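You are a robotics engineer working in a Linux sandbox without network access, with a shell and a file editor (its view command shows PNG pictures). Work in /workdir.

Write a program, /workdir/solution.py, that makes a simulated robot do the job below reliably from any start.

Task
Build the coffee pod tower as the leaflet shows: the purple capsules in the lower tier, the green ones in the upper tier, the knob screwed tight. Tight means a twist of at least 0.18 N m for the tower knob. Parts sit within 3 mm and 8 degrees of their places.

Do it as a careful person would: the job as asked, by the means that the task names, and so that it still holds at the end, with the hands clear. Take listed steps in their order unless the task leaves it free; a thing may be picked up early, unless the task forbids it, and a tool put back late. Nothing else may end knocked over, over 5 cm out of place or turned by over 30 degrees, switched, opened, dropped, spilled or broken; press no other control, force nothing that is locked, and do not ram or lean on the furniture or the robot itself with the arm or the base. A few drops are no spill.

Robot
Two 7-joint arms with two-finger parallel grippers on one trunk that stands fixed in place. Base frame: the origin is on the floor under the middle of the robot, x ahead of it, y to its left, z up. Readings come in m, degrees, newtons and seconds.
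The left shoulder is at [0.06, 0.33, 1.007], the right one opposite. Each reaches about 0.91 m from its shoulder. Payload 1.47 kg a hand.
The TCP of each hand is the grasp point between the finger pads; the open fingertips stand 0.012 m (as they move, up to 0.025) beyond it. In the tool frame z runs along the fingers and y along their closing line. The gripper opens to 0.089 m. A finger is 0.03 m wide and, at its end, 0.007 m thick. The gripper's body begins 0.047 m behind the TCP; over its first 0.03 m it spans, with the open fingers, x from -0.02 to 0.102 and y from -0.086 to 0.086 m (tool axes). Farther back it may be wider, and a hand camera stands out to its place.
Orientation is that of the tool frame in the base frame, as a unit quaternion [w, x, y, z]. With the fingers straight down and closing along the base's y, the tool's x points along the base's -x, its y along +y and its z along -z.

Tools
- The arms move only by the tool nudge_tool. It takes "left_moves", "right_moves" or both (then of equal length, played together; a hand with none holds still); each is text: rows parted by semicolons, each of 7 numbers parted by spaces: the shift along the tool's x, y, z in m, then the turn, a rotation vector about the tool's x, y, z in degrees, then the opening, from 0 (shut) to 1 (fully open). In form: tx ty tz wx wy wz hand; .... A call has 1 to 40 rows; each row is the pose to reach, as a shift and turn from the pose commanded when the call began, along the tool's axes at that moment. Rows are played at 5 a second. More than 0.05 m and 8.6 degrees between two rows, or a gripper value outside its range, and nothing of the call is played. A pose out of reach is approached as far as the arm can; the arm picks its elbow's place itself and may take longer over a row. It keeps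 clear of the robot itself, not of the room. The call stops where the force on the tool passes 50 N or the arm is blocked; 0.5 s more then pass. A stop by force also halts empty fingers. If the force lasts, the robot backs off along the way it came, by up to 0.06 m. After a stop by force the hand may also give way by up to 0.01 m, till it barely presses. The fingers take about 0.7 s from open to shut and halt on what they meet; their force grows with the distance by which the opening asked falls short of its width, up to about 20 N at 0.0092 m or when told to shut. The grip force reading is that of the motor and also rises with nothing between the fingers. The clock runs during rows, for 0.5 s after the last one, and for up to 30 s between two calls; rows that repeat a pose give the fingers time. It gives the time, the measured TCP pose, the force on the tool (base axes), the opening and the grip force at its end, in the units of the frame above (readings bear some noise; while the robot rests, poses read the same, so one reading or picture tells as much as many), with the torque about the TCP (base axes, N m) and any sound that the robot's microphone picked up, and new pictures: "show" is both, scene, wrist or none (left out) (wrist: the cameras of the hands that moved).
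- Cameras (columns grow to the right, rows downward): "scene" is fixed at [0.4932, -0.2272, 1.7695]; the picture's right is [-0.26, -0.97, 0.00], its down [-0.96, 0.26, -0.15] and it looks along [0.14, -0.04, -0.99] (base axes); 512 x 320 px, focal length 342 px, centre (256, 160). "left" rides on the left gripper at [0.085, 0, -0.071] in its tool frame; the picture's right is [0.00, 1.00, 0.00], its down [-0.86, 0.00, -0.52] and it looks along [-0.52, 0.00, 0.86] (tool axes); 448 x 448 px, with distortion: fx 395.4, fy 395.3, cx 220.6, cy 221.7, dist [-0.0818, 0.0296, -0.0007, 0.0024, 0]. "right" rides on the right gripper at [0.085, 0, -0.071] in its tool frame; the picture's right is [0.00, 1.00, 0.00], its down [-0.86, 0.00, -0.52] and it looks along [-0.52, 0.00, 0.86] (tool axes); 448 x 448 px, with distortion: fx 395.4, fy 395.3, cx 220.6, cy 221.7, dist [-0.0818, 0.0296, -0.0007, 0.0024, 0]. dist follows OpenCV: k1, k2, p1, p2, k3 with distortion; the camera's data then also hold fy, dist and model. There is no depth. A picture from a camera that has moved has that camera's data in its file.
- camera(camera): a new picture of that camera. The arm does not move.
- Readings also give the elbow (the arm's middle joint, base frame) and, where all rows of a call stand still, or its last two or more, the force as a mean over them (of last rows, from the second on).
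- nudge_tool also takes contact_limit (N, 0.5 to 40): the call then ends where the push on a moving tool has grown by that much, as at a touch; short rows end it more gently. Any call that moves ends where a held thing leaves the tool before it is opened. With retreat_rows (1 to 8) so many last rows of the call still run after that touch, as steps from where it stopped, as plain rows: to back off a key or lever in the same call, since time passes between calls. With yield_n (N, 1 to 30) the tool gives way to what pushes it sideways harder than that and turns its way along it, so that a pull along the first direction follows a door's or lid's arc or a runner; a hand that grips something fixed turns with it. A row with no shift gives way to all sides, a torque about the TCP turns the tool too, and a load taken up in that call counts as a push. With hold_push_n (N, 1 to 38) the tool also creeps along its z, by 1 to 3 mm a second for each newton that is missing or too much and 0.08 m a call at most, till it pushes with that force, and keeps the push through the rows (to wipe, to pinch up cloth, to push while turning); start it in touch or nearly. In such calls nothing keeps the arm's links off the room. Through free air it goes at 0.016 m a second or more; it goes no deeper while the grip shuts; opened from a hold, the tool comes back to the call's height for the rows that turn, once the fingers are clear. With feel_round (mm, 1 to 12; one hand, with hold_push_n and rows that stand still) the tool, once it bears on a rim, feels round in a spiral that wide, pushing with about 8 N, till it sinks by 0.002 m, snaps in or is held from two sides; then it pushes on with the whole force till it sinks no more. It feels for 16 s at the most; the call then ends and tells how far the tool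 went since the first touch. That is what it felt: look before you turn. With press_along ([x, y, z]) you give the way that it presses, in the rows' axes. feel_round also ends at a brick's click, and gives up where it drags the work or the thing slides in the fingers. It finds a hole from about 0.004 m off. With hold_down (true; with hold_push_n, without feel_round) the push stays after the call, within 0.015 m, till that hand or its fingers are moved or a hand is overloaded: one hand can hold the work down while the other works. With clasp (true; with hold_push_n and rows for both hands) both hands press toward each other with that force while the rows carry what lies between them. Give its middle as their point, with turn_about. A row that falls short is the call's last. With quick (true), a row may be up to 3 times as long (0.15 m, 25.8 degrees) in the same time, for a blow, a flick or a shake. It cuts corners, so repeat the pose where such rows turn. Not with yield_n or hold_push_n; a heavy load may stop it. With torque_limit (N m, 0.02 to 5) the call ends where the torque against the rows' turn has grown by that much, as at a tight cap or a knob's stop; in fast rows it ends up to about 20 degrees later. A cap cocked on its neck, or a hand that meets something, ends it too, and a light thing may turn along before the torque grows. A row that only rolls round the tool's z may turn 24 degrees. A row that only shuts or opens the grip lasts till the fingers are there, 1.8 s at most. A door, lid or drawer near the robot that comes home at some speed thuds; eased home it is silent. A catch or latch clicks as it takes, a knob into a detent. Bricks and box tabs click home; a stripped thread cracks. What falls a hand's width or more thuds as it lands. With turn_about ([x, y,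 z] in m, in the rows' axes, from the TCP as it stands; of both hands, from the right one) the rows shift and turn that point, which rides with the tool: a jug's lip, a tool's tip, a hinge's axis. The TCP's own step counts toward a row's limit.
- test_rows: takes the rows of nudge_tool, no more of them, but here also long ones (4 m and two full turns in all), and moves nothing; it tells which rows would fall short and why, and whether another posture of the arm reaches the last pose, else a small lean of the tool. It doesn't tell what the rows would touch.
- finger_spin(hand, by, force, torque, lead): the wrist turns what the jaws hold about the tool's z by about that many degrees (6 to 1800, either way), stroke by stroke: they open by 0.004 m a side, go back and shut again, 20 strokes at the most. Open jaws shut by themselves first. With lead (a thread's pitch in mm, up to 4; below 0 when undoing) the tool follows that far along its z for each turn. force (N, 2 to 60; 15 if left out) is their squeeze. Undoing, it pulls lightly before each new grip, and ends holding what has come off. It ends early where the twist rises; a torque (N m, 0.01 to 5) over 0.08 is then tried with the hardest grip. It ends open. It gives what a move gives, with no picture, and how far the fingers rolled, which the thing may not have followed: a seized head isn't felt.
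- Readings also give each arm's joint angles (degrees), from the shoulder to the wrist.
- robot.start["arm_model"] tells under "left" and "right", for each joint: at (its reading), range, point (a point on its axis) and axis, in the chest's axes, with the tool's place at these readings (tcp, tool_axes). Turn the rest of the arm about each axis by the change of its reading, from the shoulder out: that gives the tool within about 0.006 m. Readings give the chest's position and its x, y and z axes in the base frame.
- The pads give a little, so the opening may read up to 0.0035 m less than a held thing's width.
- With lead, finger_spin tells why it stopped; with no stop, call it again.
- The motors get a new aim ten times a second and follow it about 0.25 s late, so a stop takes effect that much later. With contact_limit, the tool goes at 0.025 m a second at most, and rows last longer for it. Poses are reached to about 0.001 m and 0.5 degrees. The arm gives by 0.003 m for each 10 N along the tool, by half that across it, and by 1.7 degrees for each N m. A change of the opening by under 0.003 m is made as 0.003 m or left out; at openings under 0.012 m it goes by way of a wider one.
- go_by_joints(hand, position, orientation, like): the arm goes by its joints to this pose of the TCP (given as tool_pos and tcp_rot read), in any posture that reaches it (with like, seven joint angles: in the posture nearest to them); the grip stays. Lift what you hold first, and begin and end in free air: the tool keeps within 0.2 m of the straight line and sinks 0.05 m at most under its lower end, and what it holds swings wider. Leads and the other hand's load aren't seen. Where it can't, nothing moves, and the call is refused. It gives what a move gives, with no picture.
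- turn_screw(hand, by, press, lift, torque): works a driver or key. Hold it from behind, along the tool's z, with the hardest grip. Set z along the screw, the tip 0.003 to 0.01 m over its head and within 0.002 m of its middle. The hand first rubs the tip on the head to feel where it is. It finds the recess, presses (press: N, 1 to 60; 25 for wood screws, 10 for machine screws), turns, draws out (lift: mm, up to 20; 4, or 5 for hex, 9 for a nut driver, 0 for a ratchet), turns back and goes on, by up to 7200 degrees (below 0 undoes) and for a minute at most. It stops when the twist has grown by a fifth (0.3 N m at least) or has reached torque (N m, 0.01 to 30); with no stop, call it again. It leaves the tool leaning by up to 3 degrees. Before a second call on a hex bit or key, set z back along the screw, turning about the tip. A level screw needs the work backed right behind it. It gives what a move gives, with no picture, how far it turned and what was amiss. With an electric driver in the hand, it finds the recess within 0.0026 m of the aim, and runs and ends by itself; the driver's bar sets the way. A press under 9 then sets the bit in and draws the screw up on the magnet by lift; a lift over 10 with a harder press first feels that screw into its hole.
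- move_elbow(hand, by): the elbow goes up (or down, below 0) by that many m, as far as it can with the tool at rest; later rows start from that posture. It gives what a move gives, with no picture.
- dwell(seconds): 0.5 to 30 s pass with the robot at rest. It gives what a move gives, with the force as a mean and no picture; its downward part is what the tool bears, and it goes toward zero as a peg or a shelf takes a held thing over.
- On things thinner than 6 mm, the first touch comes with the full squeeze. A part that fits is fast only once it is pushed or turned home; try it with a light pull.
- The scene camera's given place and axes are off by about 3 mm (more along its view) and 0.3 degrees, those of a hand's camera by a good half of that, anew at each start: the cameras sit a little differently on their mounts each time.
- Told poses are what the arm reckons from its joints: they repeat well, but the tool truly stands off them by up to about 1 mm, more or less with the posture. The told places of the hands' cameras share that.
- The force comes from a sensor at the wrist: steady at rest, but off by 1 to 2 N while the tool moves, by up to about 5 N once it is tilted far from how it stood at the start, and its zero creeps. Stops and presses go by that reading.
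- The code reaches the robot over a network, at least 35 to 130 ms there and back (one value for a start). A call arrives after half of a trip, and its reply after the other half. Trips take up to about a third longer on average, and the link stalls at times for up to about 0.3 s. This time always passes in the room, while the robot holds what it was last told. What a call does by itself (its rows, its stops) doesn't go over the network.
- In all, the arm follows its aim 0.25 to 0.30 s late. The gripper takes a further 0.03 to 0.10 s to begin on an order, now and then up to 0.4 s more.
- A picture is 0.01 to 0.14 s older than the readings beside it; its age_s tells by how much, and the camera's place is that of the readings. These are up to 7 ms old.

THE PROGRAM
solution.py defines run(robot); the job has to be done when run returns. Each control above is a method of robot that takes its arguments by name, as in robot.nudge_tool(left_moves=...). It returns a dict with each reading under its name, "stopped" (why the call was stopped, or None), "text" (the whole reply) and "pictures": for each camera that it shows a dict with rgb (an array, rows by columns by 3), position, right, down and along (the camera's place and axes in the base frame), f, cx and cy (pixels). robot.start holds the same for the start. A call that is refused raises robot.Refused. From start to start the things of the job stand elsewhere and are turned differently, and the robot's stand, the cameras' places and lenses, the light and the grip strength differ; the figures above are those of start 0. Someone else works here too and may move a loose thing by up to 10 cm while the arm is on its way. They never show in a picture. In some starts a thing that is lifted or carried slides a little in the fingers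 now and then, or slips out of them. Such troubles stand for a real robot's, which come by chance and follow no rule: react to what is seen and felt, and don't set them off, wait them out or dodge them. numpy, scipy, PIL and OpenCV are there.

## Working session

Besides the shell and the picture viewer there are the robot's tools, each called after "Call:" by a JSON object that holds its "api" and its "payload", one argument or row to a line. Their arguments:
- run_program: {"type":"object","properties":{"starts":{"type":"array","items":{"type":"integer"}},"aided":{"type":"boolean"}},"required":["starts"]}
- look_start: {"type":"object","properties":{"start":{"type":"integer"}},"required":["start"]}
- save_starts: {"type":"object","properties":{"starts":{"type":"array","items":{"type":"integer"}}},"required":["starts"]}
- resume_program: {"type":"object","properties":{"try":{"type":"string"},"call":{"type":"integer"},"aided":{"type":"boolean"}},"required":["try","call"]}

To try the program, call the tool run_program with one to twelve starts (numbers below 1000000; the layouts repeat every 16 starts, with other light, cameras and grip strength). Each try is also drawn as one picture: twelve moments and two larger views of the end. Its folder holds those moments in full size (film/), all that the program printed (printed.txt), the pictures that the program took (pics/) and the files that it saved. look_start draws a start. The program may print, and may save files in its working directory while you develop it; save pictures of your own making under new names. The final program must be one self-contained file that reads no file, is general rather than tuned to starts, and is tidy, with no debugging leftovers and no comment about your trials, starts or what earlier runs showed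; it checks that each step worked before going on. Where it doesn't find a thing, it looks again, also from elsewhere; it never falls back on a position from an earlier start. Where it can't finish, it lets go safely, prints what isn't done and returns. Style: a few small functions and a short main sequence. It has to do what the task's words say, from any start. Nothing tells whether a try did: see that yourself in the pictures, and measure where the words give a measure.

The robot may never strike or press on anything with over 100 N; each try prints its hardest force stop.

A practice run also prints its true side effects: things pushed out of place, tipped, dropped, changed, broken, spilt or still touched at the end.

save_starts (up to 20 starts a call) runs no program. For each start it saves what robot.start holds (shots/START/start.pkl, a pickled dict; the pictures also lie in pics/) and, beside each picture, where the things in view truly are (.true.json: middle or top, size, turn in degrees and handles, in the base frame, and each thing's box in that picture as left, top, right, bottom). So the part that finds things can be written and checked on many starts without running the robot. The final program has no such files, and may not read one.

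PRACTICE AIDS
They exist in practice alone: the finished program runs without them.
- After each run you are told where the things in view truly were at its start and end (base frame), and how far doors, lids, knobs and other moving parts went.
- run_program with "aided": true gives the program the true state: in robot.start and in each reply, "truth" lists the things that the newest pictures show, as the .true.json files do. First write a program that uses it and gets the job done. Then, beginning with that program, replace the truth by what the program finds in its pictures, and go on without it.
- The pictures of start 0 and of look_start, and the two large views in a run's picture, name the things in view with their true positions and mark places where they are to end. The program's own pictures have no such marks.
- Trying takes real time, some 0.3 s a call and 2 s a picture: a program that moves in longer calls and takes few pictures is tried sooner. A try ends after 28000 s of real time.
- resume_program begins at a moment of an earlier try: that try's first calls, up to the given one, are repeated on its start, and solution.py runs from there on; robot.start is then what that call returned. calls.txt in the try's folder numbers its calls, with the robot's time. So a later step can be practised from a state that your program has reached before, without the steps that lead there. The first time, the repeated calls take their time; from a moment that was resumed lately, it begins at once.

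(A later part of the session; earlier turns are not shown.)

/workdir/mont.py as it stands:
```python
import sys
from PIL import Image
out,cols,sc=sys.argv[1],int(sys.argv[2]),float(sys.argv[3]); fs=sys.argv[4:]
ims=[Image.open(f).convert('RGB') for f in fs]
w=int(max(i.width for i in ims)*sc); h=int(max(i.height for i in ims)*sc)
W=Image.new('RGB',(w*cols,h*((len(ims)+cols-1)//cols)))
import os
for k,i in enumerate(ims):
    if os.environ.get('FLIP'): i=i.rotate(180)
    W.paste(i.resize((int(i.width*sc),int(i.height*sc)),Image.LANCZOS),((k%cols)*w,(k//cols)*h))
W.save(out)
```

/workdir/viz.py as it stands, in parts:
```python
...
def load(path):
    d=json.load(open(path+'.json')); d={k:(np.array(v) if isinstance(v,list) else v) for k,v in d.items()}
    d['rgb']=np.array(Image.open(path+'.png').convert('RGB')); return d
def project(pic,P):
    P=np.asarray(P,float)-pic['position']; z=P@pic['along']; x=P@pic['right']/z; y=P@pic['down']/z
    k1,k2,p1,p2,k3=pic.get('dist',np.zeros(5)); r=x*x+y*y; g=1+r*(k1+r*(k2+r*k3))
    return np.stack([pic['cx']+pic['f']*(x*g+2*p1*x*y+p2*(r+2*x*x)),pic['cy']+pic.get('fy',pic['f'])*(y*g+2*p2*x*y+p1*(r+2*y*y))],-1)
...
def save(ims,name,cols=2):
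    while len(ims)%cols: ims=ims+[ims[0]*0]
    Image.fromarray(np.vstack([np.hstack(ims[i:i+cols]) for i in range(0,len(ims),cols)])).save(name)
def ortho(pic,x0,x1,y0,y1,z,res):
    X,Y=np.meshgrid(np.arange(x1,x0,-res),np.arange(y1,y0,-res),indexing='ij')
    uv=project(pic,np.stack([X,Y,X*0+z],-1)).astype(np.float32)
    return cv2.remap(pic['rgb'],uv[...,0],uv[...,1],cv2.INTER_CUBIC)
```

Call:
{"api": "run_program", "payload": {
  "starts": [2],
  "aided": true
}}

```text
start 2: the program ran to its end; ended at 137 s after 69 calls; force stops 0; side effects: none; picture: runs/003_start2/film.png
truly, at the start (base frame, m): pod tower base middle [0.553, -0.211, 0.799], turned 92.0 degrees; pod tier middle [0.535, -0.052, 0.755], turned 76.0 degrees; purple coffee capsule middle [0.392, -0.01, 0.762], turned -68.0 degrees; purple coffee capsule middle [0.426, -0.312, 0.762], turned -33.0 degrees; purple coffee capsule middle [0.329, 0.084, 0.762], turned -149.0 degrees; purple coffee capsule middle [0.369, -0.42, 0.762], turned -105.0 degrees; pod tier middle [0.617, -0.4, 0.755], turned -156.0 degrees; green coffee capsule middle [0.439, -0.222, 0.762], turned 47.0 degrees; green coffee capsule middle [0.391, -0.093, 0.762], turned -110.0 degrees; green coffee capsule middle [0.663, -0.206, 0.762], turned -46.0 degrees; green coffee capsule middle [0.331, -0.201, 0.762], turned -59.0 degrees; spacer sleeve middle [0.647, -0.12, 0.756], turned -96.0 degrees; tower knob middle [0.47, -0.445, 0.755], turned 6.0 degrees; label middle [0.51, 0.115, 0.815], turned -90.0 degrees; label feeder middle [0.546, 0.115, 0.777], turned -90.0 degrees; mailer right inner wall middle [0.453, 0.232, 0.741], turned to 0.0 degrees (shut 90.0, open 0.0)
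truly, at the end (base frame, m): pod tower base middle [0.553, -0.211, 0.799], turned 92.0 degrees; pod tier middle [0.535, -0.052, 0.755], turned 76.0 degrees; purple coffee capsule middle [0.392, -0.01, 0.762], turned -68.0 degrees; purple coffee capsule middle [0.426, -0.312, 0.762], turned -33.0 degrees; purple coffee capsule middle [0.329, 0.084, 0.762], turned -149.0 degrees; purple coffee capsule middle [0.369, -0.42, 0.762], turned -105.0 degrees; pod tier middle [0.617, -0.4, 0.755], turned -156.0 degrees; green coffee capsule middle [0.439, -0.222, 0.762], turned 47.0 degrees; green coffee capsule middle [0.391, -0.093, 0.762], turned -110.0 degrees; green coffee capsule middle [0.663, -0.206, 0.762], turned -46.0 degrees; green coffee capsule middle [0.331, -0.201, 0.762], turned -59.0 degrees; tower knob middle [0.47, -0.445, 0.755], turned 6.0 degrees; label middle [0.51, 0.115, 0.815], turned -90.0 degrees; mailer right inner wall middle [0.453, 0.232, 0.741], turned to 0.0 degrees (shut 90.0, open 0.0); label feeder middle [0.546, 0.115, 0.777], turned -90.0 degrees; pod tower leaflet middle [0.842, -0.286, 0.873], turned -93.0 degrees
truly, parts that move: mailer right inner wall turns from 90 (shut) to 0 (open) degrees: 0 at the start, 0 to 0 on the way, 0 at the end
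0.0, -320.0]"]
move r p [ 0.4499 -0.3012  0.8998] err [-0.1 -1.2 -0.2] yl 0.3 59.7 q [  25  -26  -25  164 -160   22  153] el [-0.0069, -0.3859, 1.292] F [ 0.  -0.1 -0.3] T [-0.01 -0.01 -0.01] w 0.0887 0.0 t 128.1  ["right joints allow a turn about the tool's z of: [120.0, -360.0]"]
move r p [ 0.4492 -0.3008  0.8984] err [-0.8 -0.8 -1.6] yl 0.3 59.7 q [  35  -28  -37  165 -156   24  143] el [-0.007, -0.414, 1.285] F [-0.1 -0.2 -0.4] T [-0.01 -0.03  0.01] w 0.0887 0.0 t 130.1 stopped in row 1 (right hand): the arm was blocked (forearm on something outside); the commanded pose is now the measured one ["right joints allow a turn about the tool's z of: [120.0, -360.0]", 'the right forearm leant on something, up to 32 N', 'stops so far: 1', 'stopped in row 1 (right hand): the arm was blocked (forearm on something outside); the commanded pose is now the measured one']
move r p [ 0.4485 -0.3021  0.8974] err [-1.5 -2.1 -2.6] yl 4.0 59.6 q [  34  -28  -37  163 -165   21  150] el [-0.0059, -0.4121, 1.285] F [ 0.  -0.2 -0.4] T [-0.01 -0.02  0.  ] w 0.0887 0.0 t 132.0 stopped in row 3 (right hand): the arm was blocked (forearm on something outside); the commanded pose is now the measured one ["right joints allow a turn about the tool's z of: [130.0, -340.0]", 'the right forearm leant on something, up to 48 N', 'hardest press of base, trunk or arm so far: 47 N', 'stops so far: 2', 'stopped in row 3 (right hand): the arm was blocked (forearm on something outside); the commanded pose is now the measured one']
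move r p [ 0.4484 -0.3035  0.8957] err [-1.6 -3.5 -4.3] yl 4.0 59.5 q [  34  -28  -37  163 -166   21  150] el [-0.005, -0.4119, 1.286] F [-0.1 -0.3 -0.7] T [ 0.01 -0.05  0.01] w 0.0887 0.0 t 133.8 stopped in row 1 (right hand): the arm was blocked (forearm on something outside); the commanded pose is now the measured one ["right joints allow a turn about the tool's z of: [130.0, -340.0]", 'the right forearm leant on something, up to 37 N', 'hardest press of base, trunk or arm so far: 47 N', 'stops so far: 3', 'stopped in row 1 (right hand): the arm was blocked (forearm on something outside); the commanded pose is now the measured one']
move r p [ 0.4502 -0.3     0.9498] err [ 0.2  0.  -0.2] yl 0.1 0.3 q [-121  -34  102  104 -145  -71  151] el [0.1921, -0.2101, 1.2451] F [-0.2  0.1 -0.1] T [-0.03 -0.02 -0.01] w 0.0887 0.0 t 136.4  ["right joints allow a turn about the tool's z of: [40.0, -350.0]", 'hardest press of base, trunk or arm so far: 47 N', 'stops so far: 3']
```

```bash
cd /workdir; sed -e 's/"[a-z]* joints allow a turn about the tool.s z of: / /' runs/003_start2/printed.txt | cut -c1-290 | head -72;  python3 mont.py v/b.png 3 1.4 $(ls runs/003_start2/pics/*.png | grep -v 000_)
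```

```text
s l p [ 0.4615 -0.0248  1.0985] err None yl -180.0 0.0 q [  32   13   11   80   -2   88 -137] el [0.1519, 0.26, 1.2811] F [0. 0. 0.] T [0. 0. 0.] w 0.0887 0.1 t 0.0  
s r p [ 0.328  -0.3802  1.143 ] err None yl -179.9 -0.0 q [-61 -45  27 119  20 102 143] el [-0.0039, -0.165, 1.2459] F [0. 0. 0.] T [0. 0. 0.] w 0.0887 0.1 t 0.0  
move l p [0.4497 0.33   1.0499] err [-0.3  0.  -0.1] yl -180.0 0.1 q [  19  -18  -16  121   -5   77 -175] el [0.0241, 0.3579, 1.301] F [0.  0.2 0.4] T [-0.01 -0.01  0.  ] w 0.0887 0.0 t 2.6  [ [0.0, -360.0]"]
move l p [0.4501 0.3307 1.0503] err [0.4 0.7 0.4] yl 0.0 0.2 q [ -4 -18   4 121   1  76  -1] el [0.022, 0.324, 1.3018] F [-0.3 -0.1  0. ] T [ 0.01 -0.04 -0.01] w 0.0887 0.1 t 8.7  [ [180.0, -240.0]"]
move r p [ 0.4499 -0.2798  1.0499] err [-0.1  0.2 -0.1] yl -179.9 0.1 q [-65 -36  55 119  29  85 161] el [0.0381, -0.1781, 1.262] F [-0.1 -0.1  0.1] T [ 0.01 -0.03  0.01] w 0.0887 0.1 t 10.6  [ [50.0, -360.0]"]
move r p [ 0.4498 -0.2791  1.0501] err [-0.1  0.7  0.2] yl -0.2 -0.1 q [-27 -20  30 120  10  77  -1] el [0.023, -0.282, 1.298] F [-0.1  0.1  0. ] T [-0.02 -0.03 -0.01] w 0.0887 0.1 t 16.7  [ [230.0, -180.0]"]
move r p [ 0.4998 -0.1489  0.9797] err [-0.2  1.1 -0.3] yl 0.1 -0.1 q [-21   1  44 114  -1  66  23] el [0.1129, -0.3119, 1.299] F [ 0.1  0.1 -0.1] T [0. 0. 0.] w 0.0887 0.1 t 18.5  [ [150.0, -190.0]"]
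move l p [0.4998 0.1467 1.071 ] err [-0.2  0.  -0.6] yl -90.0 109.9 q [  99  -82  -90  132   41   46 -120] el [0.1579, 0.6078, 1.048] F [-0.5 -0.4  0.2] T [0.   0.03 0.08] w 0.0887 0.1 t 22.9  [ [90.0, -310.0]"]
move r p [ 0.4997 -0.1498  0.9801] err [-0.1 -0.9  0.4] yl 90.0 0.0 q [-20   1  42 114  -1  65 -67] el [0.112, -0.3111, 1.2989] F [-0.1  0.1  0.1] T [-0.02 -0.02 -0.01] w 0.0887 0.1 t 26.3  [ [240.0, -100.0]"]
grip 0.0500 r p [ 0.4997 -0.1497  0.9801] err None yl 89.8 0.0 q [-20   1  42 114  -1  65 -67] el [0.112, -0.3111, 1.2989] F [0. 0. 0.] T [-0.01 -0.01 -0.01] w 0.0499 0.0 t 27.7  [ [240.0, -100.0]"]
grip 0.0220 r p [ 0.4997 -0.1497  0.9801] err None yl 89.8 0.0 q [-20   1  42 114  -1  65 -67] el [0.112, -0.3111, 1.2989] F [-0.2  0.2  0.2] T [-0.03 -0.03 -0.02] w 0.022 0.1 t 29.2  [ [240.0, -100.0]"]
move r p [ 0.4996 -0.1499  0.9801] err [-0.1 -0.2  0. ] yl 0.2 -0.1 q [-17   1  40 114  -1  66  23] el [0.113, -0.311, 1.2992] F [-0.2 -0.1  0. ] T [ 0.02 -0.03 -0.01] w 0.022 0.0 t 32.7  [ [150.0, -190.0]"]
move r p [ 0.4991 -0.1499  0.98  ] err [-0.5  0.  -0.1] yl -90.2 -0.0 q [-15   0  37 114   0  65 113] el [0.111, -0.3102, 1.3] F [-0.2  0.1 -0.1] T [-0.02 -0.03 -0.01] w 0.022 0.1 t 36.1  [ [60.0, -280.0]"]
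move l p [0.4504 0.3299 1.0499] err [ 0.4 -0.1 -0.1] yl 0.1 0.5 q [ -6 -18   6 121   2  76  -2] el [0.022, 0.321, 1.3019] F [-0.1  0.1 -0.4] T [-0.02 -0.01  0.  ] w 0.0887 0.1 t 40.8  [ [180.0, -240.0]"]
move r p [ 0.4509 -0.3698  0.899 ] err [ 0.9  0.2 -1. ] yl -0.0 -0.2 q [-20 -10  14 139   3  51  -8] el [0.066, -0.319, 1.3038] F [0.  0.3 0. ] T [-0.03  0.   -0.01] w 0.022 0.0 t 44.0  [ [190.0, -170.0]"]
move r p [ 0.5203 -0.2998  0.8298] err [ 0.3  0.2 -0.2] yl -0.0 0.0 q [-15  11  18 129  -5  41   8] el [0.1651, -0.3401, 1.286] F [-0.2  0.   0.1] T [ 0.   -0.03 -0.01] w 0.022 0.1 t 45.8  [ [170.0, -220.0]"]
grip 0.0020 r p [ 0.5202 -0.2999  0.8297] err None yl 0.0 0.0 q [-15  11  18 129  -5  41   8] el [0.1639, -0.3401, 1.286] F [0.  0.  0.1] T [-0.01 -0.01 -0.01] w 0.002 0.1 t 46.9  [ [170.0, -220.0]"]
move r p [ 0.5195 -0.3204  0.7753] err [-0.5 -0.4  0.3] yl 0.0 -0.1 q [-18  18  19 131 -11  33   9] el [0.1969, -0.3569, 1.2698] F [-0.2 -0.1  0. ] T [ 0.02 -0.03 -0.01] w 0.002 0.1 t 48.1  [ [220.0, -220.0]"]
move r p [ 0.52   -0.3201  0.7647] err [ 0.  -0.1 24.7] yl 0.0 -0.1 q [-18  20  18 130 -12  31  10] el [0.2039, -0.3591, 1.2661] F [-0.2 -0.1  0.1] T [ 0.   -0.03 -0.01] w 0.002 0.1 t 50.3 stopped in row 8 (right hand): the force on the tool changed by as much as was asked; the commanded p
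move r p [ 0.5198 -0.32    0.7896] err [-0.2  0.  -0.4] yl -0.0 0.5 q [-19  16  20 131 -10  34   8] el [0.1871, -0.3541, 1.2748] F [-0.2  0.   0.1] T [ 0.   -0.03 -0.01] w 0.002 0.2 t 51.4  [ [180.0, -220.0]"]
grip 0.0220 r p [ 0.5199 -0.3201  0.7897] err None yl -0.0 0.3 q [-19  16  20 131 -10  34   8] el [0.1871, -0.3541, 1.2748] F [0.  0.  0.1] T [ 0.01  0.   -0.01] w 0.022 0.1 t 52.4  [ [180.0, -220.0]"]
move r p [ 0.5195 -0.3199  0.7752] err [-0.5  0.1  0.2] yl -0.0 -0.1 q [-18  18  19 131 -10  32   9] el [0.1971, -0.3569, 1.27] F [-0.1  0.   0.1] T [ 0.01 -0.01 -0.01] w 0.022 0.0 t 53.5  [ [220.0, -220.0]"]
move r p [ 0.5199 -0.3199  0.765 ] err [-0.1  0.1 25. ] yl 0.0 0.0 q [-18  20  18 131 -12  31  10] el [0.204, -0.3581, 1.2658] F [0.  0.1 0.3] T [-0.01  0.01 -0.01] w 0.022 0.0 t 55.6 stopped in row 7 (right hand): the force on the tool changed by as much as was asked; the commanded pose n
move r p [ 0.5203 -0.3197  0.7902] err [0.3 0.3 0.2] yl -0.0 0.1 q [-18  16  19 130 -10  35   8] el [0.188, -0.3531, 1.275] F [-0.1  0.1 -0.4] T [-0.01  0.    0.  ] w 0.022 0.0 t 56.6  [ [180.0, -220.0]"]
grip 0.0300 r p [ 0.5203 -0.3198  0.79  ] err None yl -0.0 0.1 q [-18  16  19 130 -10  35   8] el [0.188, -0.3531, 1.275] F [0. 0. 0.] T [ 0.    0.   -0.02] w 0.0299 0.1 t 57.7  [ [180.0, -220.0]"]
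move r p [ 0.5201 -0.3202  0.7754] err [ 0.1 -0.2  0.4] yl -0.0 -0.1 q [-18  18  19 130 -10  33   9] el [0.1968, -0.357, 1.27] F [-0.1  0.   0.1] T [ 0.   -0.02 -0.01] w 0.0299 0.0 t 58.8  [ [220.0, -220.0]"]
move r p [ 0.5199 -0.3201  0.7649] err [-0.1 -0.1 24.9] yl 0.0 0.0 q [-17  20  18 131 -12  31  10] el [0.2039, -0.357, 1.2661] F [-0.1 -0.1  0.6] T [-0.01  0.01 -0.01] w 0.0299 0.2 t 60.9 stopped in row 7 (right hand): the force on the tool changed by as much as was asked; the commanded po
move r p [ 0.5198 -0.3199  0.7897] err [-0.2  0.1 -0.3] yl -0.0 -0.1 q [-18  16  19 130  -9  35   8] el [0.1881, -0.354, 1.2749] F [-0.1  0.   0. ] T [ 0.   -0.02 -0.01] w 0.0299 0.0 t 61.9  [ [180.0, -220.0]"]
grip 0.0500 r p [ 0.5198 -0.3196  0.7905] err None yl -0.0 -0.1 q [-18  16  19 130  -9  35   8] el [0.1871, -0.3539, 1.2753] F [-0.1  0.  -0.1] T [ 0.   -0.02 -0.01] w 0.0499 0.1 t 63.0  [ [180.0, -220.0]"]
move r p [ 0.52   -0.3201  0.7742] err [ 0.  -0.1 -0.8] yl -0.0 0.1 q [-17  18  18 131 -11  32   9] el [0.198, -0.3551, 1.27] F [ 0.1 -0.2  0. ] T [0.02 0.01 0.  ] w 0.0499 0.1 t 64.1  [ [220.0, -220.0]"]
move r p [ 0.5201 -0.3207  0.763 ] err [ 0.1 -0.7 23. ] yl 0.0 0.0 q [-17  20  18 131 -11  31   9] el [0.2061, -0.3582, 1.2649] F [ 0.  -0.2  0.3] T [-0.02  0.   -0.01] w 0.0499 0.2 t 66.4 stopped in row 8 (right hand): the force on the tool changed by as much as was asked; the commanded p
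move r p [ 0.5198 -0.3197  0.7902] err [-0.2  0.3  0.2] yl -0.0 0.0 q [-18  16  19 130  -9  35   8] el [0.1881, -0.353, 1.2751] F [-0.1  0.  -0.2] T [-0.01 -0.01 -0.01] w 0.0499 0.1 t 67.4  [ [180.0, -220.0]"]
grip 0.0620 r p [ 0.5198 -0.3196  0.7901] err None yl 0.0 0.0 q [-18  16  19 130  -9  35   8] el [0.1881, -0.353, 1.2751] F [-0.2  0.1 -0.1] T [-0.01 -0.03  0.  ] w 0.0621 0.1 t 68.5  [ [180.0, -220.0]"]
move r p [ 0.5202 -0.3199  0.7747] err [ 0.2  0.1 -0.3] yl -0.0 0.1 q [-17  18  18 131 -11  32   9] el [0.1979, -0.3551, 1.27] F [-0.1  0.   0. ] T [ 0.   -0.02 -0.01] w 0.0621 0.2 t 69.5  [ [210.0, -220.0]"]
move r p [ 0.5203 -0.3203  0.7607] err [ 0.3 -0.3 20.7] yl -0.0 0.0 q [-17  20  17 130 -11  30   9] el [0.2071, -0.3581, 1.2639] F [0.1 0.3 0.5] T [-0.04  0.01  0.  ] w 0.0621 0.0 t 72.0 stopped in row 9 (right hand): the force on the tool changed by as much as was asked; the commanded pos
move r p [ 0.5195 -0.3201  0.7905] err [-0.5 -0.1  0.5] yl 0.1 -0.2 q [-18  16  19 130  -9  35   8] el [0.187, -0.3529, 1.2751] F [-0.2 -0.1 -0.3] T [ 0.   -0.03  0.  ] w 0.0621 0.1 t 73.1  [ [180.0, -220.0]"]
grip 0.0890 r p [ 0.5197 -0.3201  0.7901] err None yl 0.1 -0.2 q [-18  16  19 130  -9  35   8] el [0.188, -0.3528, 1.275] F [ 0.  -0.1 -0.2] T [ 0.01  0.01 -0.01] w 0.0887 0.2 t 74.1  [ [180.0, -220.0]"]
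move r p [ 0.5203 -0.3199  0.7748] err [ 0.3  0.1 -0.2] yl 0.1 -0.2 q [-17  18  18 130 -10  33   9] el [0.1981, -0.355, 1.269] F [ 0.   0.  -0.2] T [0. 0. 0.] w 0.0887 0.1 t 75.2  [ [210.0, -220.0]"]
move r p [ 0.5197 -0.32    0.7532] err [-0.3  0.  13.2] yl 0.2 0.3 q [-16  21  16 131 -12  29  10] el [0.2111, -0.3579, 1.2621] F [-0.6 -0.1 -0.2] T [-0.04  0.01  0.03] w 0.0887 0.1 t 78.5 stopped in row 13 (right hand): the force on the tool changed by as much as was asked; the commanded 
move r p [ 0.5205 -0.3196  0.7906] err [0.5 0.4 0.6] yl -0.3 0.0 q [-17  16  18 130  -9  35   8] el [0.1881, -0.3519, 1.2751] F [0.2 0.1 0. ] T [-0.02  0.02 -0.01] w 0.0887 0.0 t 79.5  [ [180.0, -220.0]"]
move r p [ 0.4997 -0.3004  0.9498] err [-0.3 -0.4 -0.2] yl -0.3 -0.1 q [-17  -5  20 125   2  60   3] el [0.09, -0.3201, 1.303] F [-0.1 -0.1  0. ] T [ 0.   -0.02  0.  ] w 0.0887 0.0 t 81.4  [ [170.0, -170.0]"]
move r p [ 0.7009 -0.2995  0.9494] err [ 0.9  0.5 -0.6] yl -0.2 -0.2 q [ -9  37  18  69 -11  76   8] el [0.2782, -0.3471, 1.2098] F [-0.1  0.1 -0.1] T [-0.03 -0.02 -0.01] w 0.0887 0.1 t 83.5  [ [180.0, -200.0]"]
move r p [ 0.7398 -0.3001  0.9307] err [-0.2 -0.1  0.7] yl 0.2 0.2 q [ -5  49  16  52 -12  80   7] el [0.3139, -0.339, 1.1621] F [0.  0.1 0. ] T [-0.02  0.    0.  ] w 0.0887 0.1 t 84.9  [ [180.0, -190.0]"]
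move r p [ 0.7599 -0.2998  0.93  ] err [-0.1  0.2  0. ] yl 0.2 0.1 q [ -2  60  15  32 -13  89   6] el [0.3399, -0.326, 1.109] F [0.1 0.  0.1] T [0.   0.01 0.  ] w 0.0887 0.1 t 86.1  [ [170.0, -180.0]"]
move r p [ 0.4996 -0.2994  0.9008] err [-0.4  0.6  0.8] yl -0.2 -0.1 q [-19  -1  23 129   1  52   4] el [0.1089, -0.3249, 1.3009] F [-0.1  0.1 -0.3] T [-0.03 -0.01 -0.01] w 0.0887 0.0 t 88.4  [ [170.0, -170.0]"]
move r p [ 0.3506 -0.3999  0.8498] err [ 0.6  0.1 -0.2] yl 90.3 -0.1 q [ -16  -23    3  160    2   42 -105] el [-0.0009, -0.3088, 1.298] F [ 0.1  0.  -0.2] T [0.01 0.02 0.  ] w 0.0887 0.0 t 91.7  [ [330.0, -120.0]"]
move r p [ 0.3302 -0.4004  0.8501] err [ 0.2 -0.4  0.1] yl -0.5 0.1 q [-32 -29  19 164  13  44 -24] el [-0.0149, -0.2628, 1.2871] F [-0.1  0.2 -0.1] T [-0.03 -0.01 -0.01] w 0.0887 0.1 t 95.0  [ [240.0, -210.0]"]
move r p [ 0.3288 -0.1991  0.8503] err [-1.2  0.9  0.3] yl 0.1 0.0 q [-13 -29  42 159  27  47   6] el [-0.0391, -0.271, 1.2811] F [ 0.   0.  -0.1] T [ 0.01 -0.01  0.  ] w 0.0887 0.1 t 97.0  [ [200.0, -250.0]"]
move r p [0.3301 0.0796 0.8502] err [ 0.1 -0.4  0.2] yl 49.8 0.3 q [  1  23  59 121 -26  50  26] el [0.1998, -0.282, 1.265] F [-0.1  0.1  0.1] T [-0.01 -0.01 -0.01] w 0.0887 0.1 t 99.2  [ [160.0, -220.0]"]
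move r p [0.6001 0.0813 0.9499] err [ 0.1  1.3 -0.1] yl 30.3 -0.4 q [ 21  54  40  47 -31  87  18] el [0.292, -0.2069, 1.148] F [-0.3  0.2 -0.2] T [-0.03 -0.04 -0.01] w 0.0887 0.1 t 101.7  [ [160.0, -200.0]"]
move r p [ 7.001e-01 -8.000e-04  9.500e-01] err [ 0.1 -0.8  0. ] yl 30.0 30.2 q [ -6  39  42  87 -39  36  20] el [0.276, -0.3169, 1.211] F [ 0.   0.  -0.3] T [ 0.    0.01 -0.01] w 0.0887 0.1 t 103.5  [ [210.0, -200.0]"]
move r p [ 0.6001 -0.2995  0.9493] err [ 0.1  0.5 -0.7] yl -90.0 29.7 q [  2  20  15  97 -35  76 119] el [0.2089, -0.3111, 1.2638] F [0.  0.1 0.1] T [-0.03 -0.02 -0.01] w 0.0887 0.0 t 107.4  [ [60.0, -300.0]"]
move r p [ 0.5998 -0.2999  0.9507] err [-0.2  0.1  0.7] yl 89.8 30.1 q [ -16   17    8  102   30   69 -110] el [0.1931, -0.3591, 1.272] F [ 0.1  0.2 -0.1] T [-0.01  0.03  0.01] w 0.0887 0.1 t 113.5  [ [290.0, -70.0]"]
move r p [ 0.6    -0.3002  0.9501] err [ 0.  -0.2  0.1] yl 129.7 9.9 q [  -9   20   11   94    4   73 -130] el [0.206, -0.344, 1.2661] F [ 0.  -0.1 -0.2] T [ 0.01  0.   -0.01] w 0.0887 0.2 t 115.5  [ [320.0, -50.0]"]
move r p [ 0.5996 -0.2994  0.9503] err [-0.4  0.6  0.3] yl -130.1 9.9 q [ 16  20 -11  93  -3  74 136] el [0.2069, -0.3001, 1.264] F [-0.1  0.  -0.1] T [ 0.   -0.02 -0.01] w 0.0887 0.1 t 123.7  [ [40.0, -320.0]"]
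move r p [ 0.4499 -0.3012  0.8998] err [-0.1 -1.2 -0.2] yl 0.3 59.7 q [  25  -26  -25  164 -160   22  153] el [-0.0069, -0.3859, 1.292] F [ 0.  -0.1 -0.3] T [-0.01 -0.01 -0.01] w 0.0887 0.0 t 128.1  [ [120.0, -360.0]"]
move r p [ 0.4492 -0.3008  0.8984] err [-0.8 -0.8 -1.6] yl 0.3 59.7 q [  35  -28  -37  165 -156   24  143] el [-0.007, -0.414, 1.285] F [-0.1 -0.2 -0.4] T [-0.01 -0.03  0.01] w 0.0887 0.0 t 130.1 stopped in row 1 (right hand): the arm was blocked (forearm on something outside); the command
move r p [ 0.4485 -0.3021  0.8974] err [-1.5 -2.1 -2.6] yl 4.0 59.6 q [  34  -28  -37  163 -165   21  150] el [-0.0059, -0.4121, 1.285] F [ 0.  -0.2 -0.4] T [-0.01 -0.02  0.  ] w 0.0887 0.0 t 132.0 stopped in row 3 (right hand): the arm was blocked (forearm on something outside); the comma
move r p [ 0.4484 -0.3035  0.8957] err [-1.6 -3.5 -4.3] yl 4.0 59.5 q [  34  -28  -37  163 -166   21  150] el [-0.005, -0.4119, 1.286] F [-0.1 -0.3 -0.7] T [ 0.01 -0.05  0.01] w 0.0887 0.0 t 133.8 stopped in row 1 (right hand): the arm was blocked (forearm on something outside); the comman
move r p [ 0.4502 -0.3     0.9498] err [ 0.2  0.  -0.2] yl 0.1 0.3 q [-121  -34  102  104 -145  -71  151] el [0.1921, -0.2101, 1.2451] F [-0.2  0.1 -0.1] T [-0.03 -0.02 -0.01] w 0.0887 0.0 t 136.4  [ [40.0, -350.0]", 'hardest press of base, trunk or arm so far: 47 N', 'stops so far: 3']
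```

View /workdir/v/b.png

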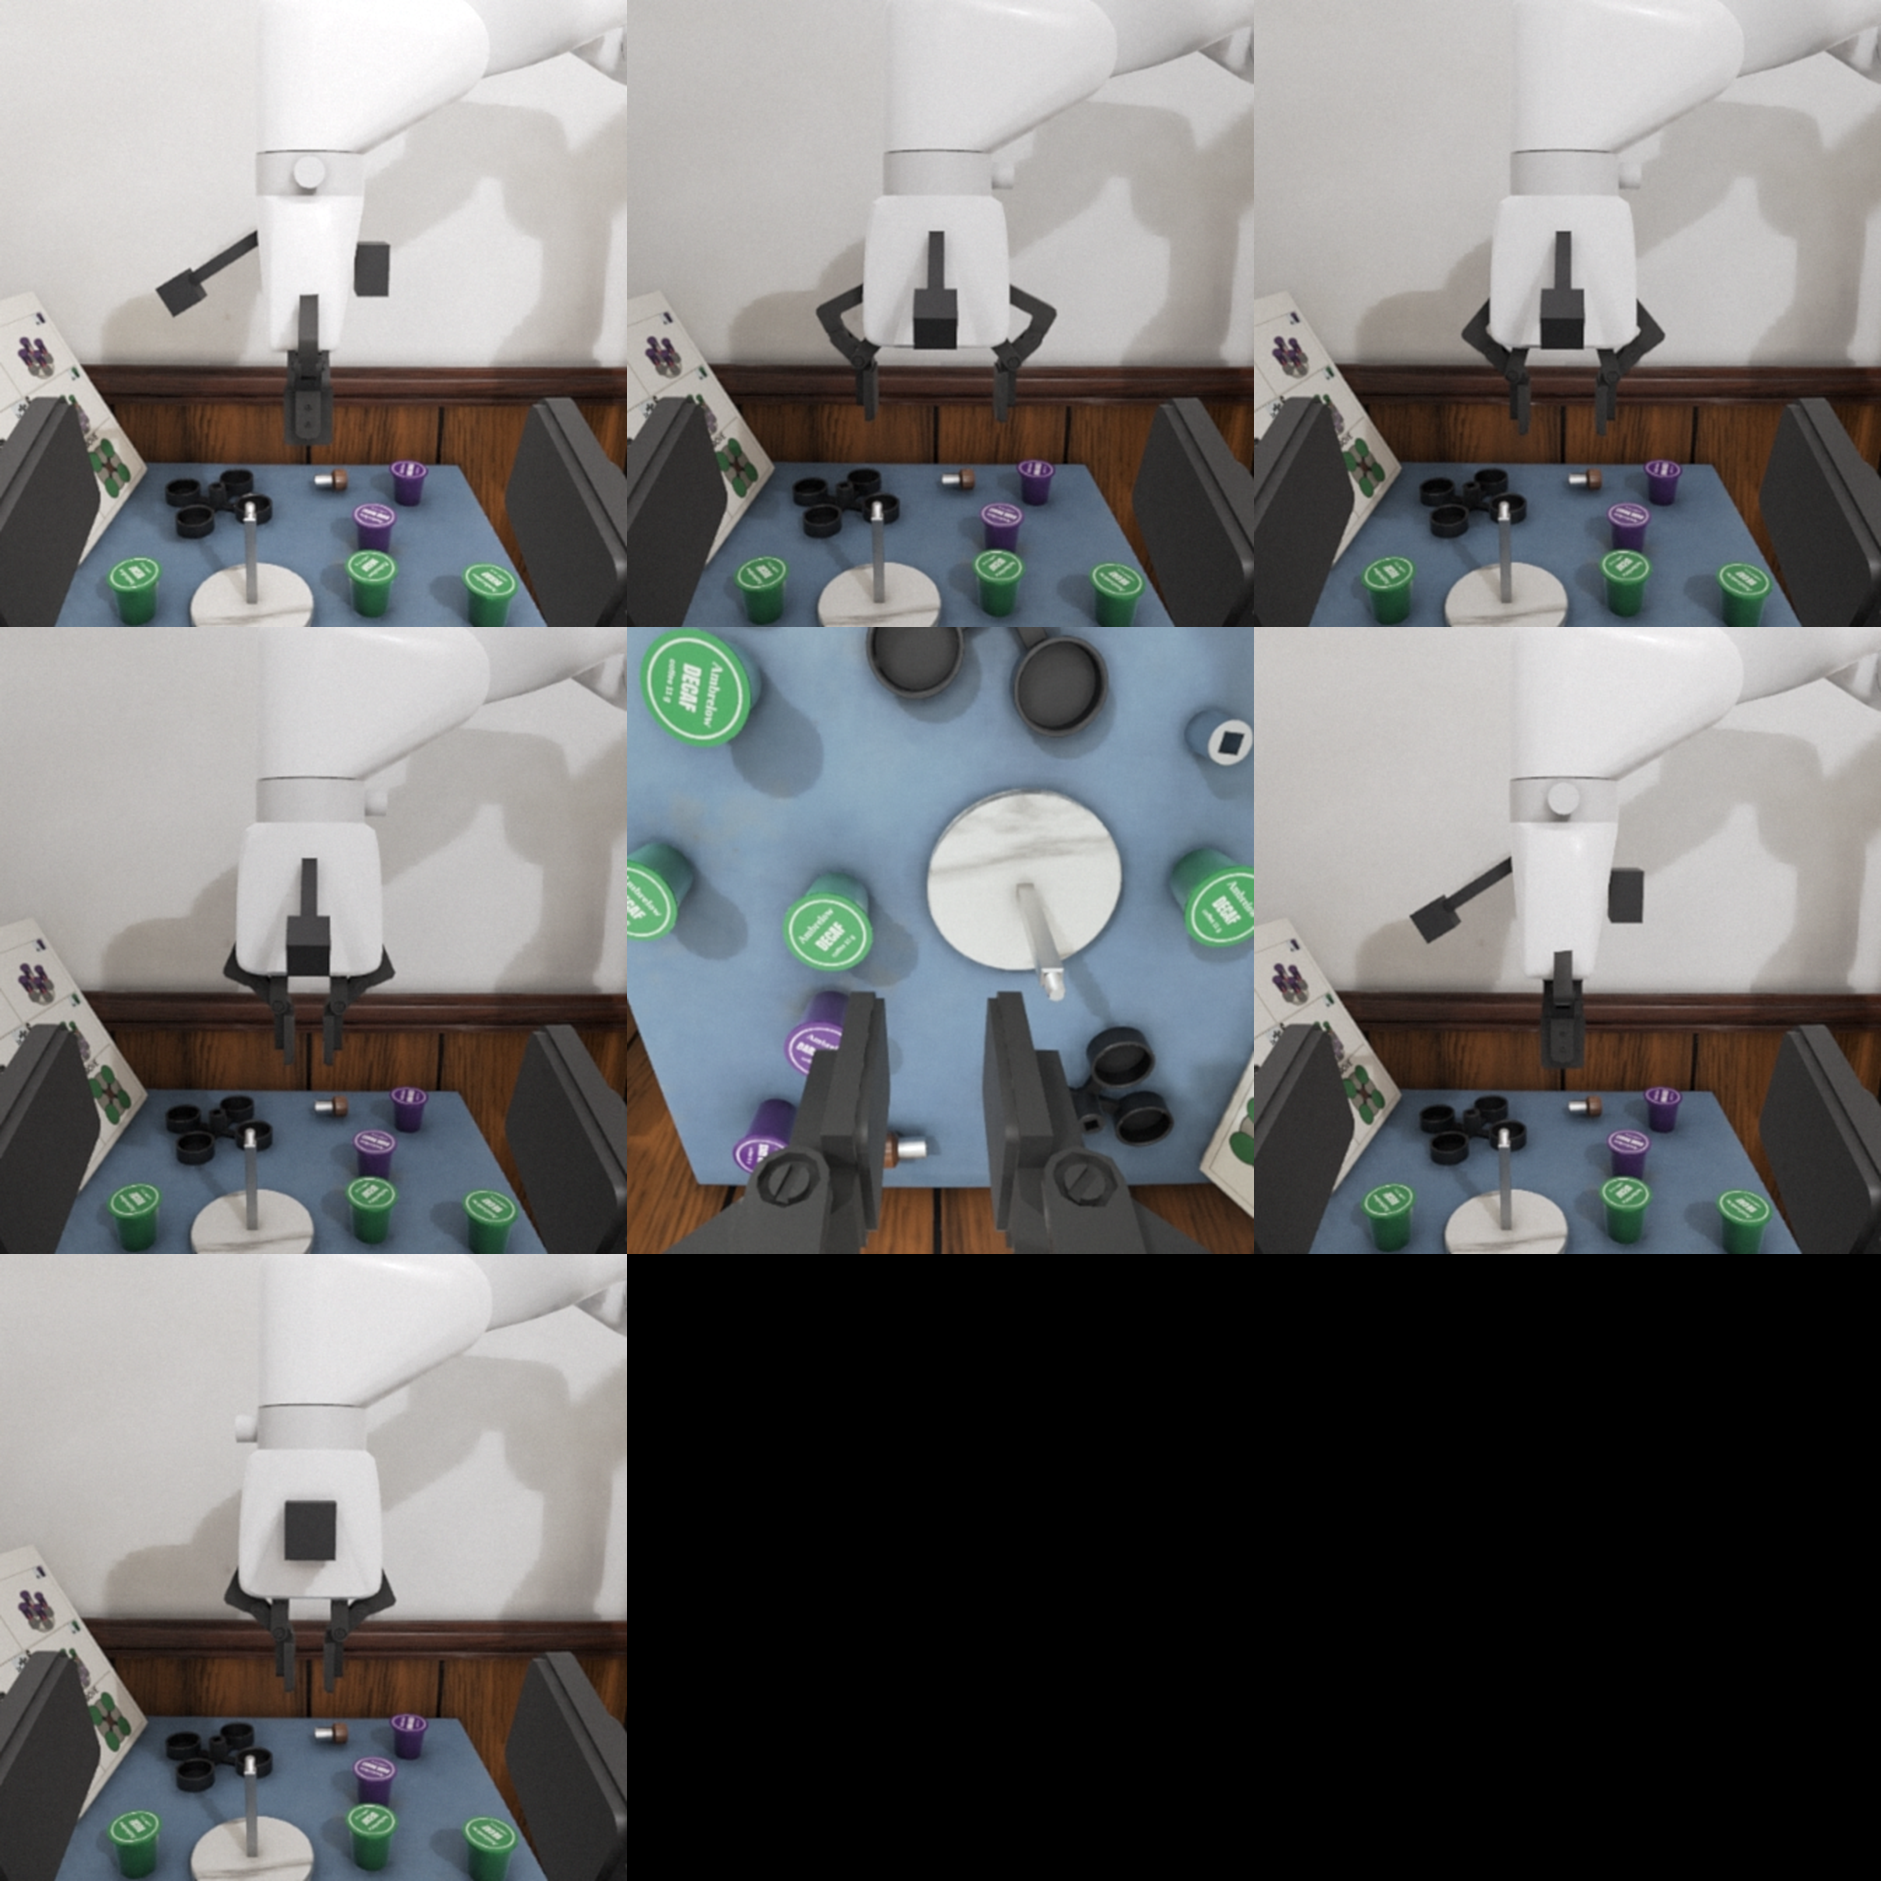

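```bash
cd /workdir; python3 -c "
from viz import *
import glob
ims=[]
for f,ax in (('l01',0),('l05',0),('l03',1),('l04',1)):
    d=pickle.load(open(glob.glob('runs/003_start2/'+f+'*')[0],'rb')); p=d['pic']
    U,V=np.meshgrid(np.arange(-.15,.15,.0006),np.arange(-.3,.05,.0006))
    P=np.stack([.4998+U,-.1495+U*0,.98-V],-1); uv=project(p,P).astype(np.float32)
    im=cv2.remap(p['rgb'],uv[...,0],uv[...,1],cv2.INTER_CUBIC); im=(255*(im/255.)**.6).astype(np.uint8)
    for g in range(-14,15,2): cv2.line(im,(int((g/100+.15)/.0006),0),(int((g/100+.15)/.0006),700),(255,0,0) if g%10==0 else (0,150,255),1)
    for g in range(-30,5,2): cv2.line(im,(0,int((g/100+.3)/.0006)),(700,int((g/100+.3)/.0006)),(255,0,0) if g%10==0 else (0,150,255),1)
    ims.append(im)
save(ims,'v/a.png',4)
ims=[]
for s,z in ((14,.74),(14,1.3),(6,.74),(7,.74)):
    p=load(f'shots/{s}/pics/000_scene'); im=ortho(p,0,1.2,-.8,0.4,z,.0015)
    for g in range(0,13): 
        cv2.line(im,(0,int((1.2-g/10)/.0015)),(900,int((1.2-g/10)/.0015)),(255,0,0),1); cv2.putText(im,'%.1f'%(g/10),(0,int((1.2-g/10)/.0015)),0,.5,(255,255,0))
        cv2.line(im,(int((g/10)/.0015),0),(int((g/10)/.0015),900),(255,0,0),1); cv2.putText(im,'%.1f'%(.4-g/10),(int((g/10)/.0015),15),0,.5,(255,255,0))
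    ims.append(im)
save(ims,'v/b.png',2)
print(pickle.load(open('shots/14/start.pkl','rb'))['arm_model']['right'])
"
```

```text
{'at': [-67.55, -22.7, 30.39, 110.24, 11.25, 89.61, 140.76], 'range': [[-175.0, 175.0], [-116.0, 118.0], [-175.0, 175.0], [-3.0, 181.0], [-175.0, 175.0], [-95.0, 178.0], [-175.0, 175.0]], 'point': [[0.06, -0.33, 0.0], [0.06, -0.33, 0.0], [0.0168, -0.2255, 0.2703], [0.0573, -0.254, 0.2878], [0.3327, -0.4591, 0.3614], [0.3327, -0.4591, 0.3614], [0.3915, -0.5072, 0.2644]], 'axis': [[0.0, 0.0, 1.0], [0.9242, 0.3819, 0.0], [-0.1473, 0.3566, 0.9226], [0.619, 0.7607, -0.1952], [0.7748, -0.6322, -0.0069], [0.6322, 0.7748, -0.0002], [-0.0002, 0.0, -1.0]], 'slides': [False, False, False, False, False, False, False], 'tcp': [0.3915, -0.5072, 0.1146], 'tool_axes': [[-1.0, -0.0004, 0.0002], [-0.0004, 1.0, 0.0], [-0.0002, 0.0, -1.0]]}
```

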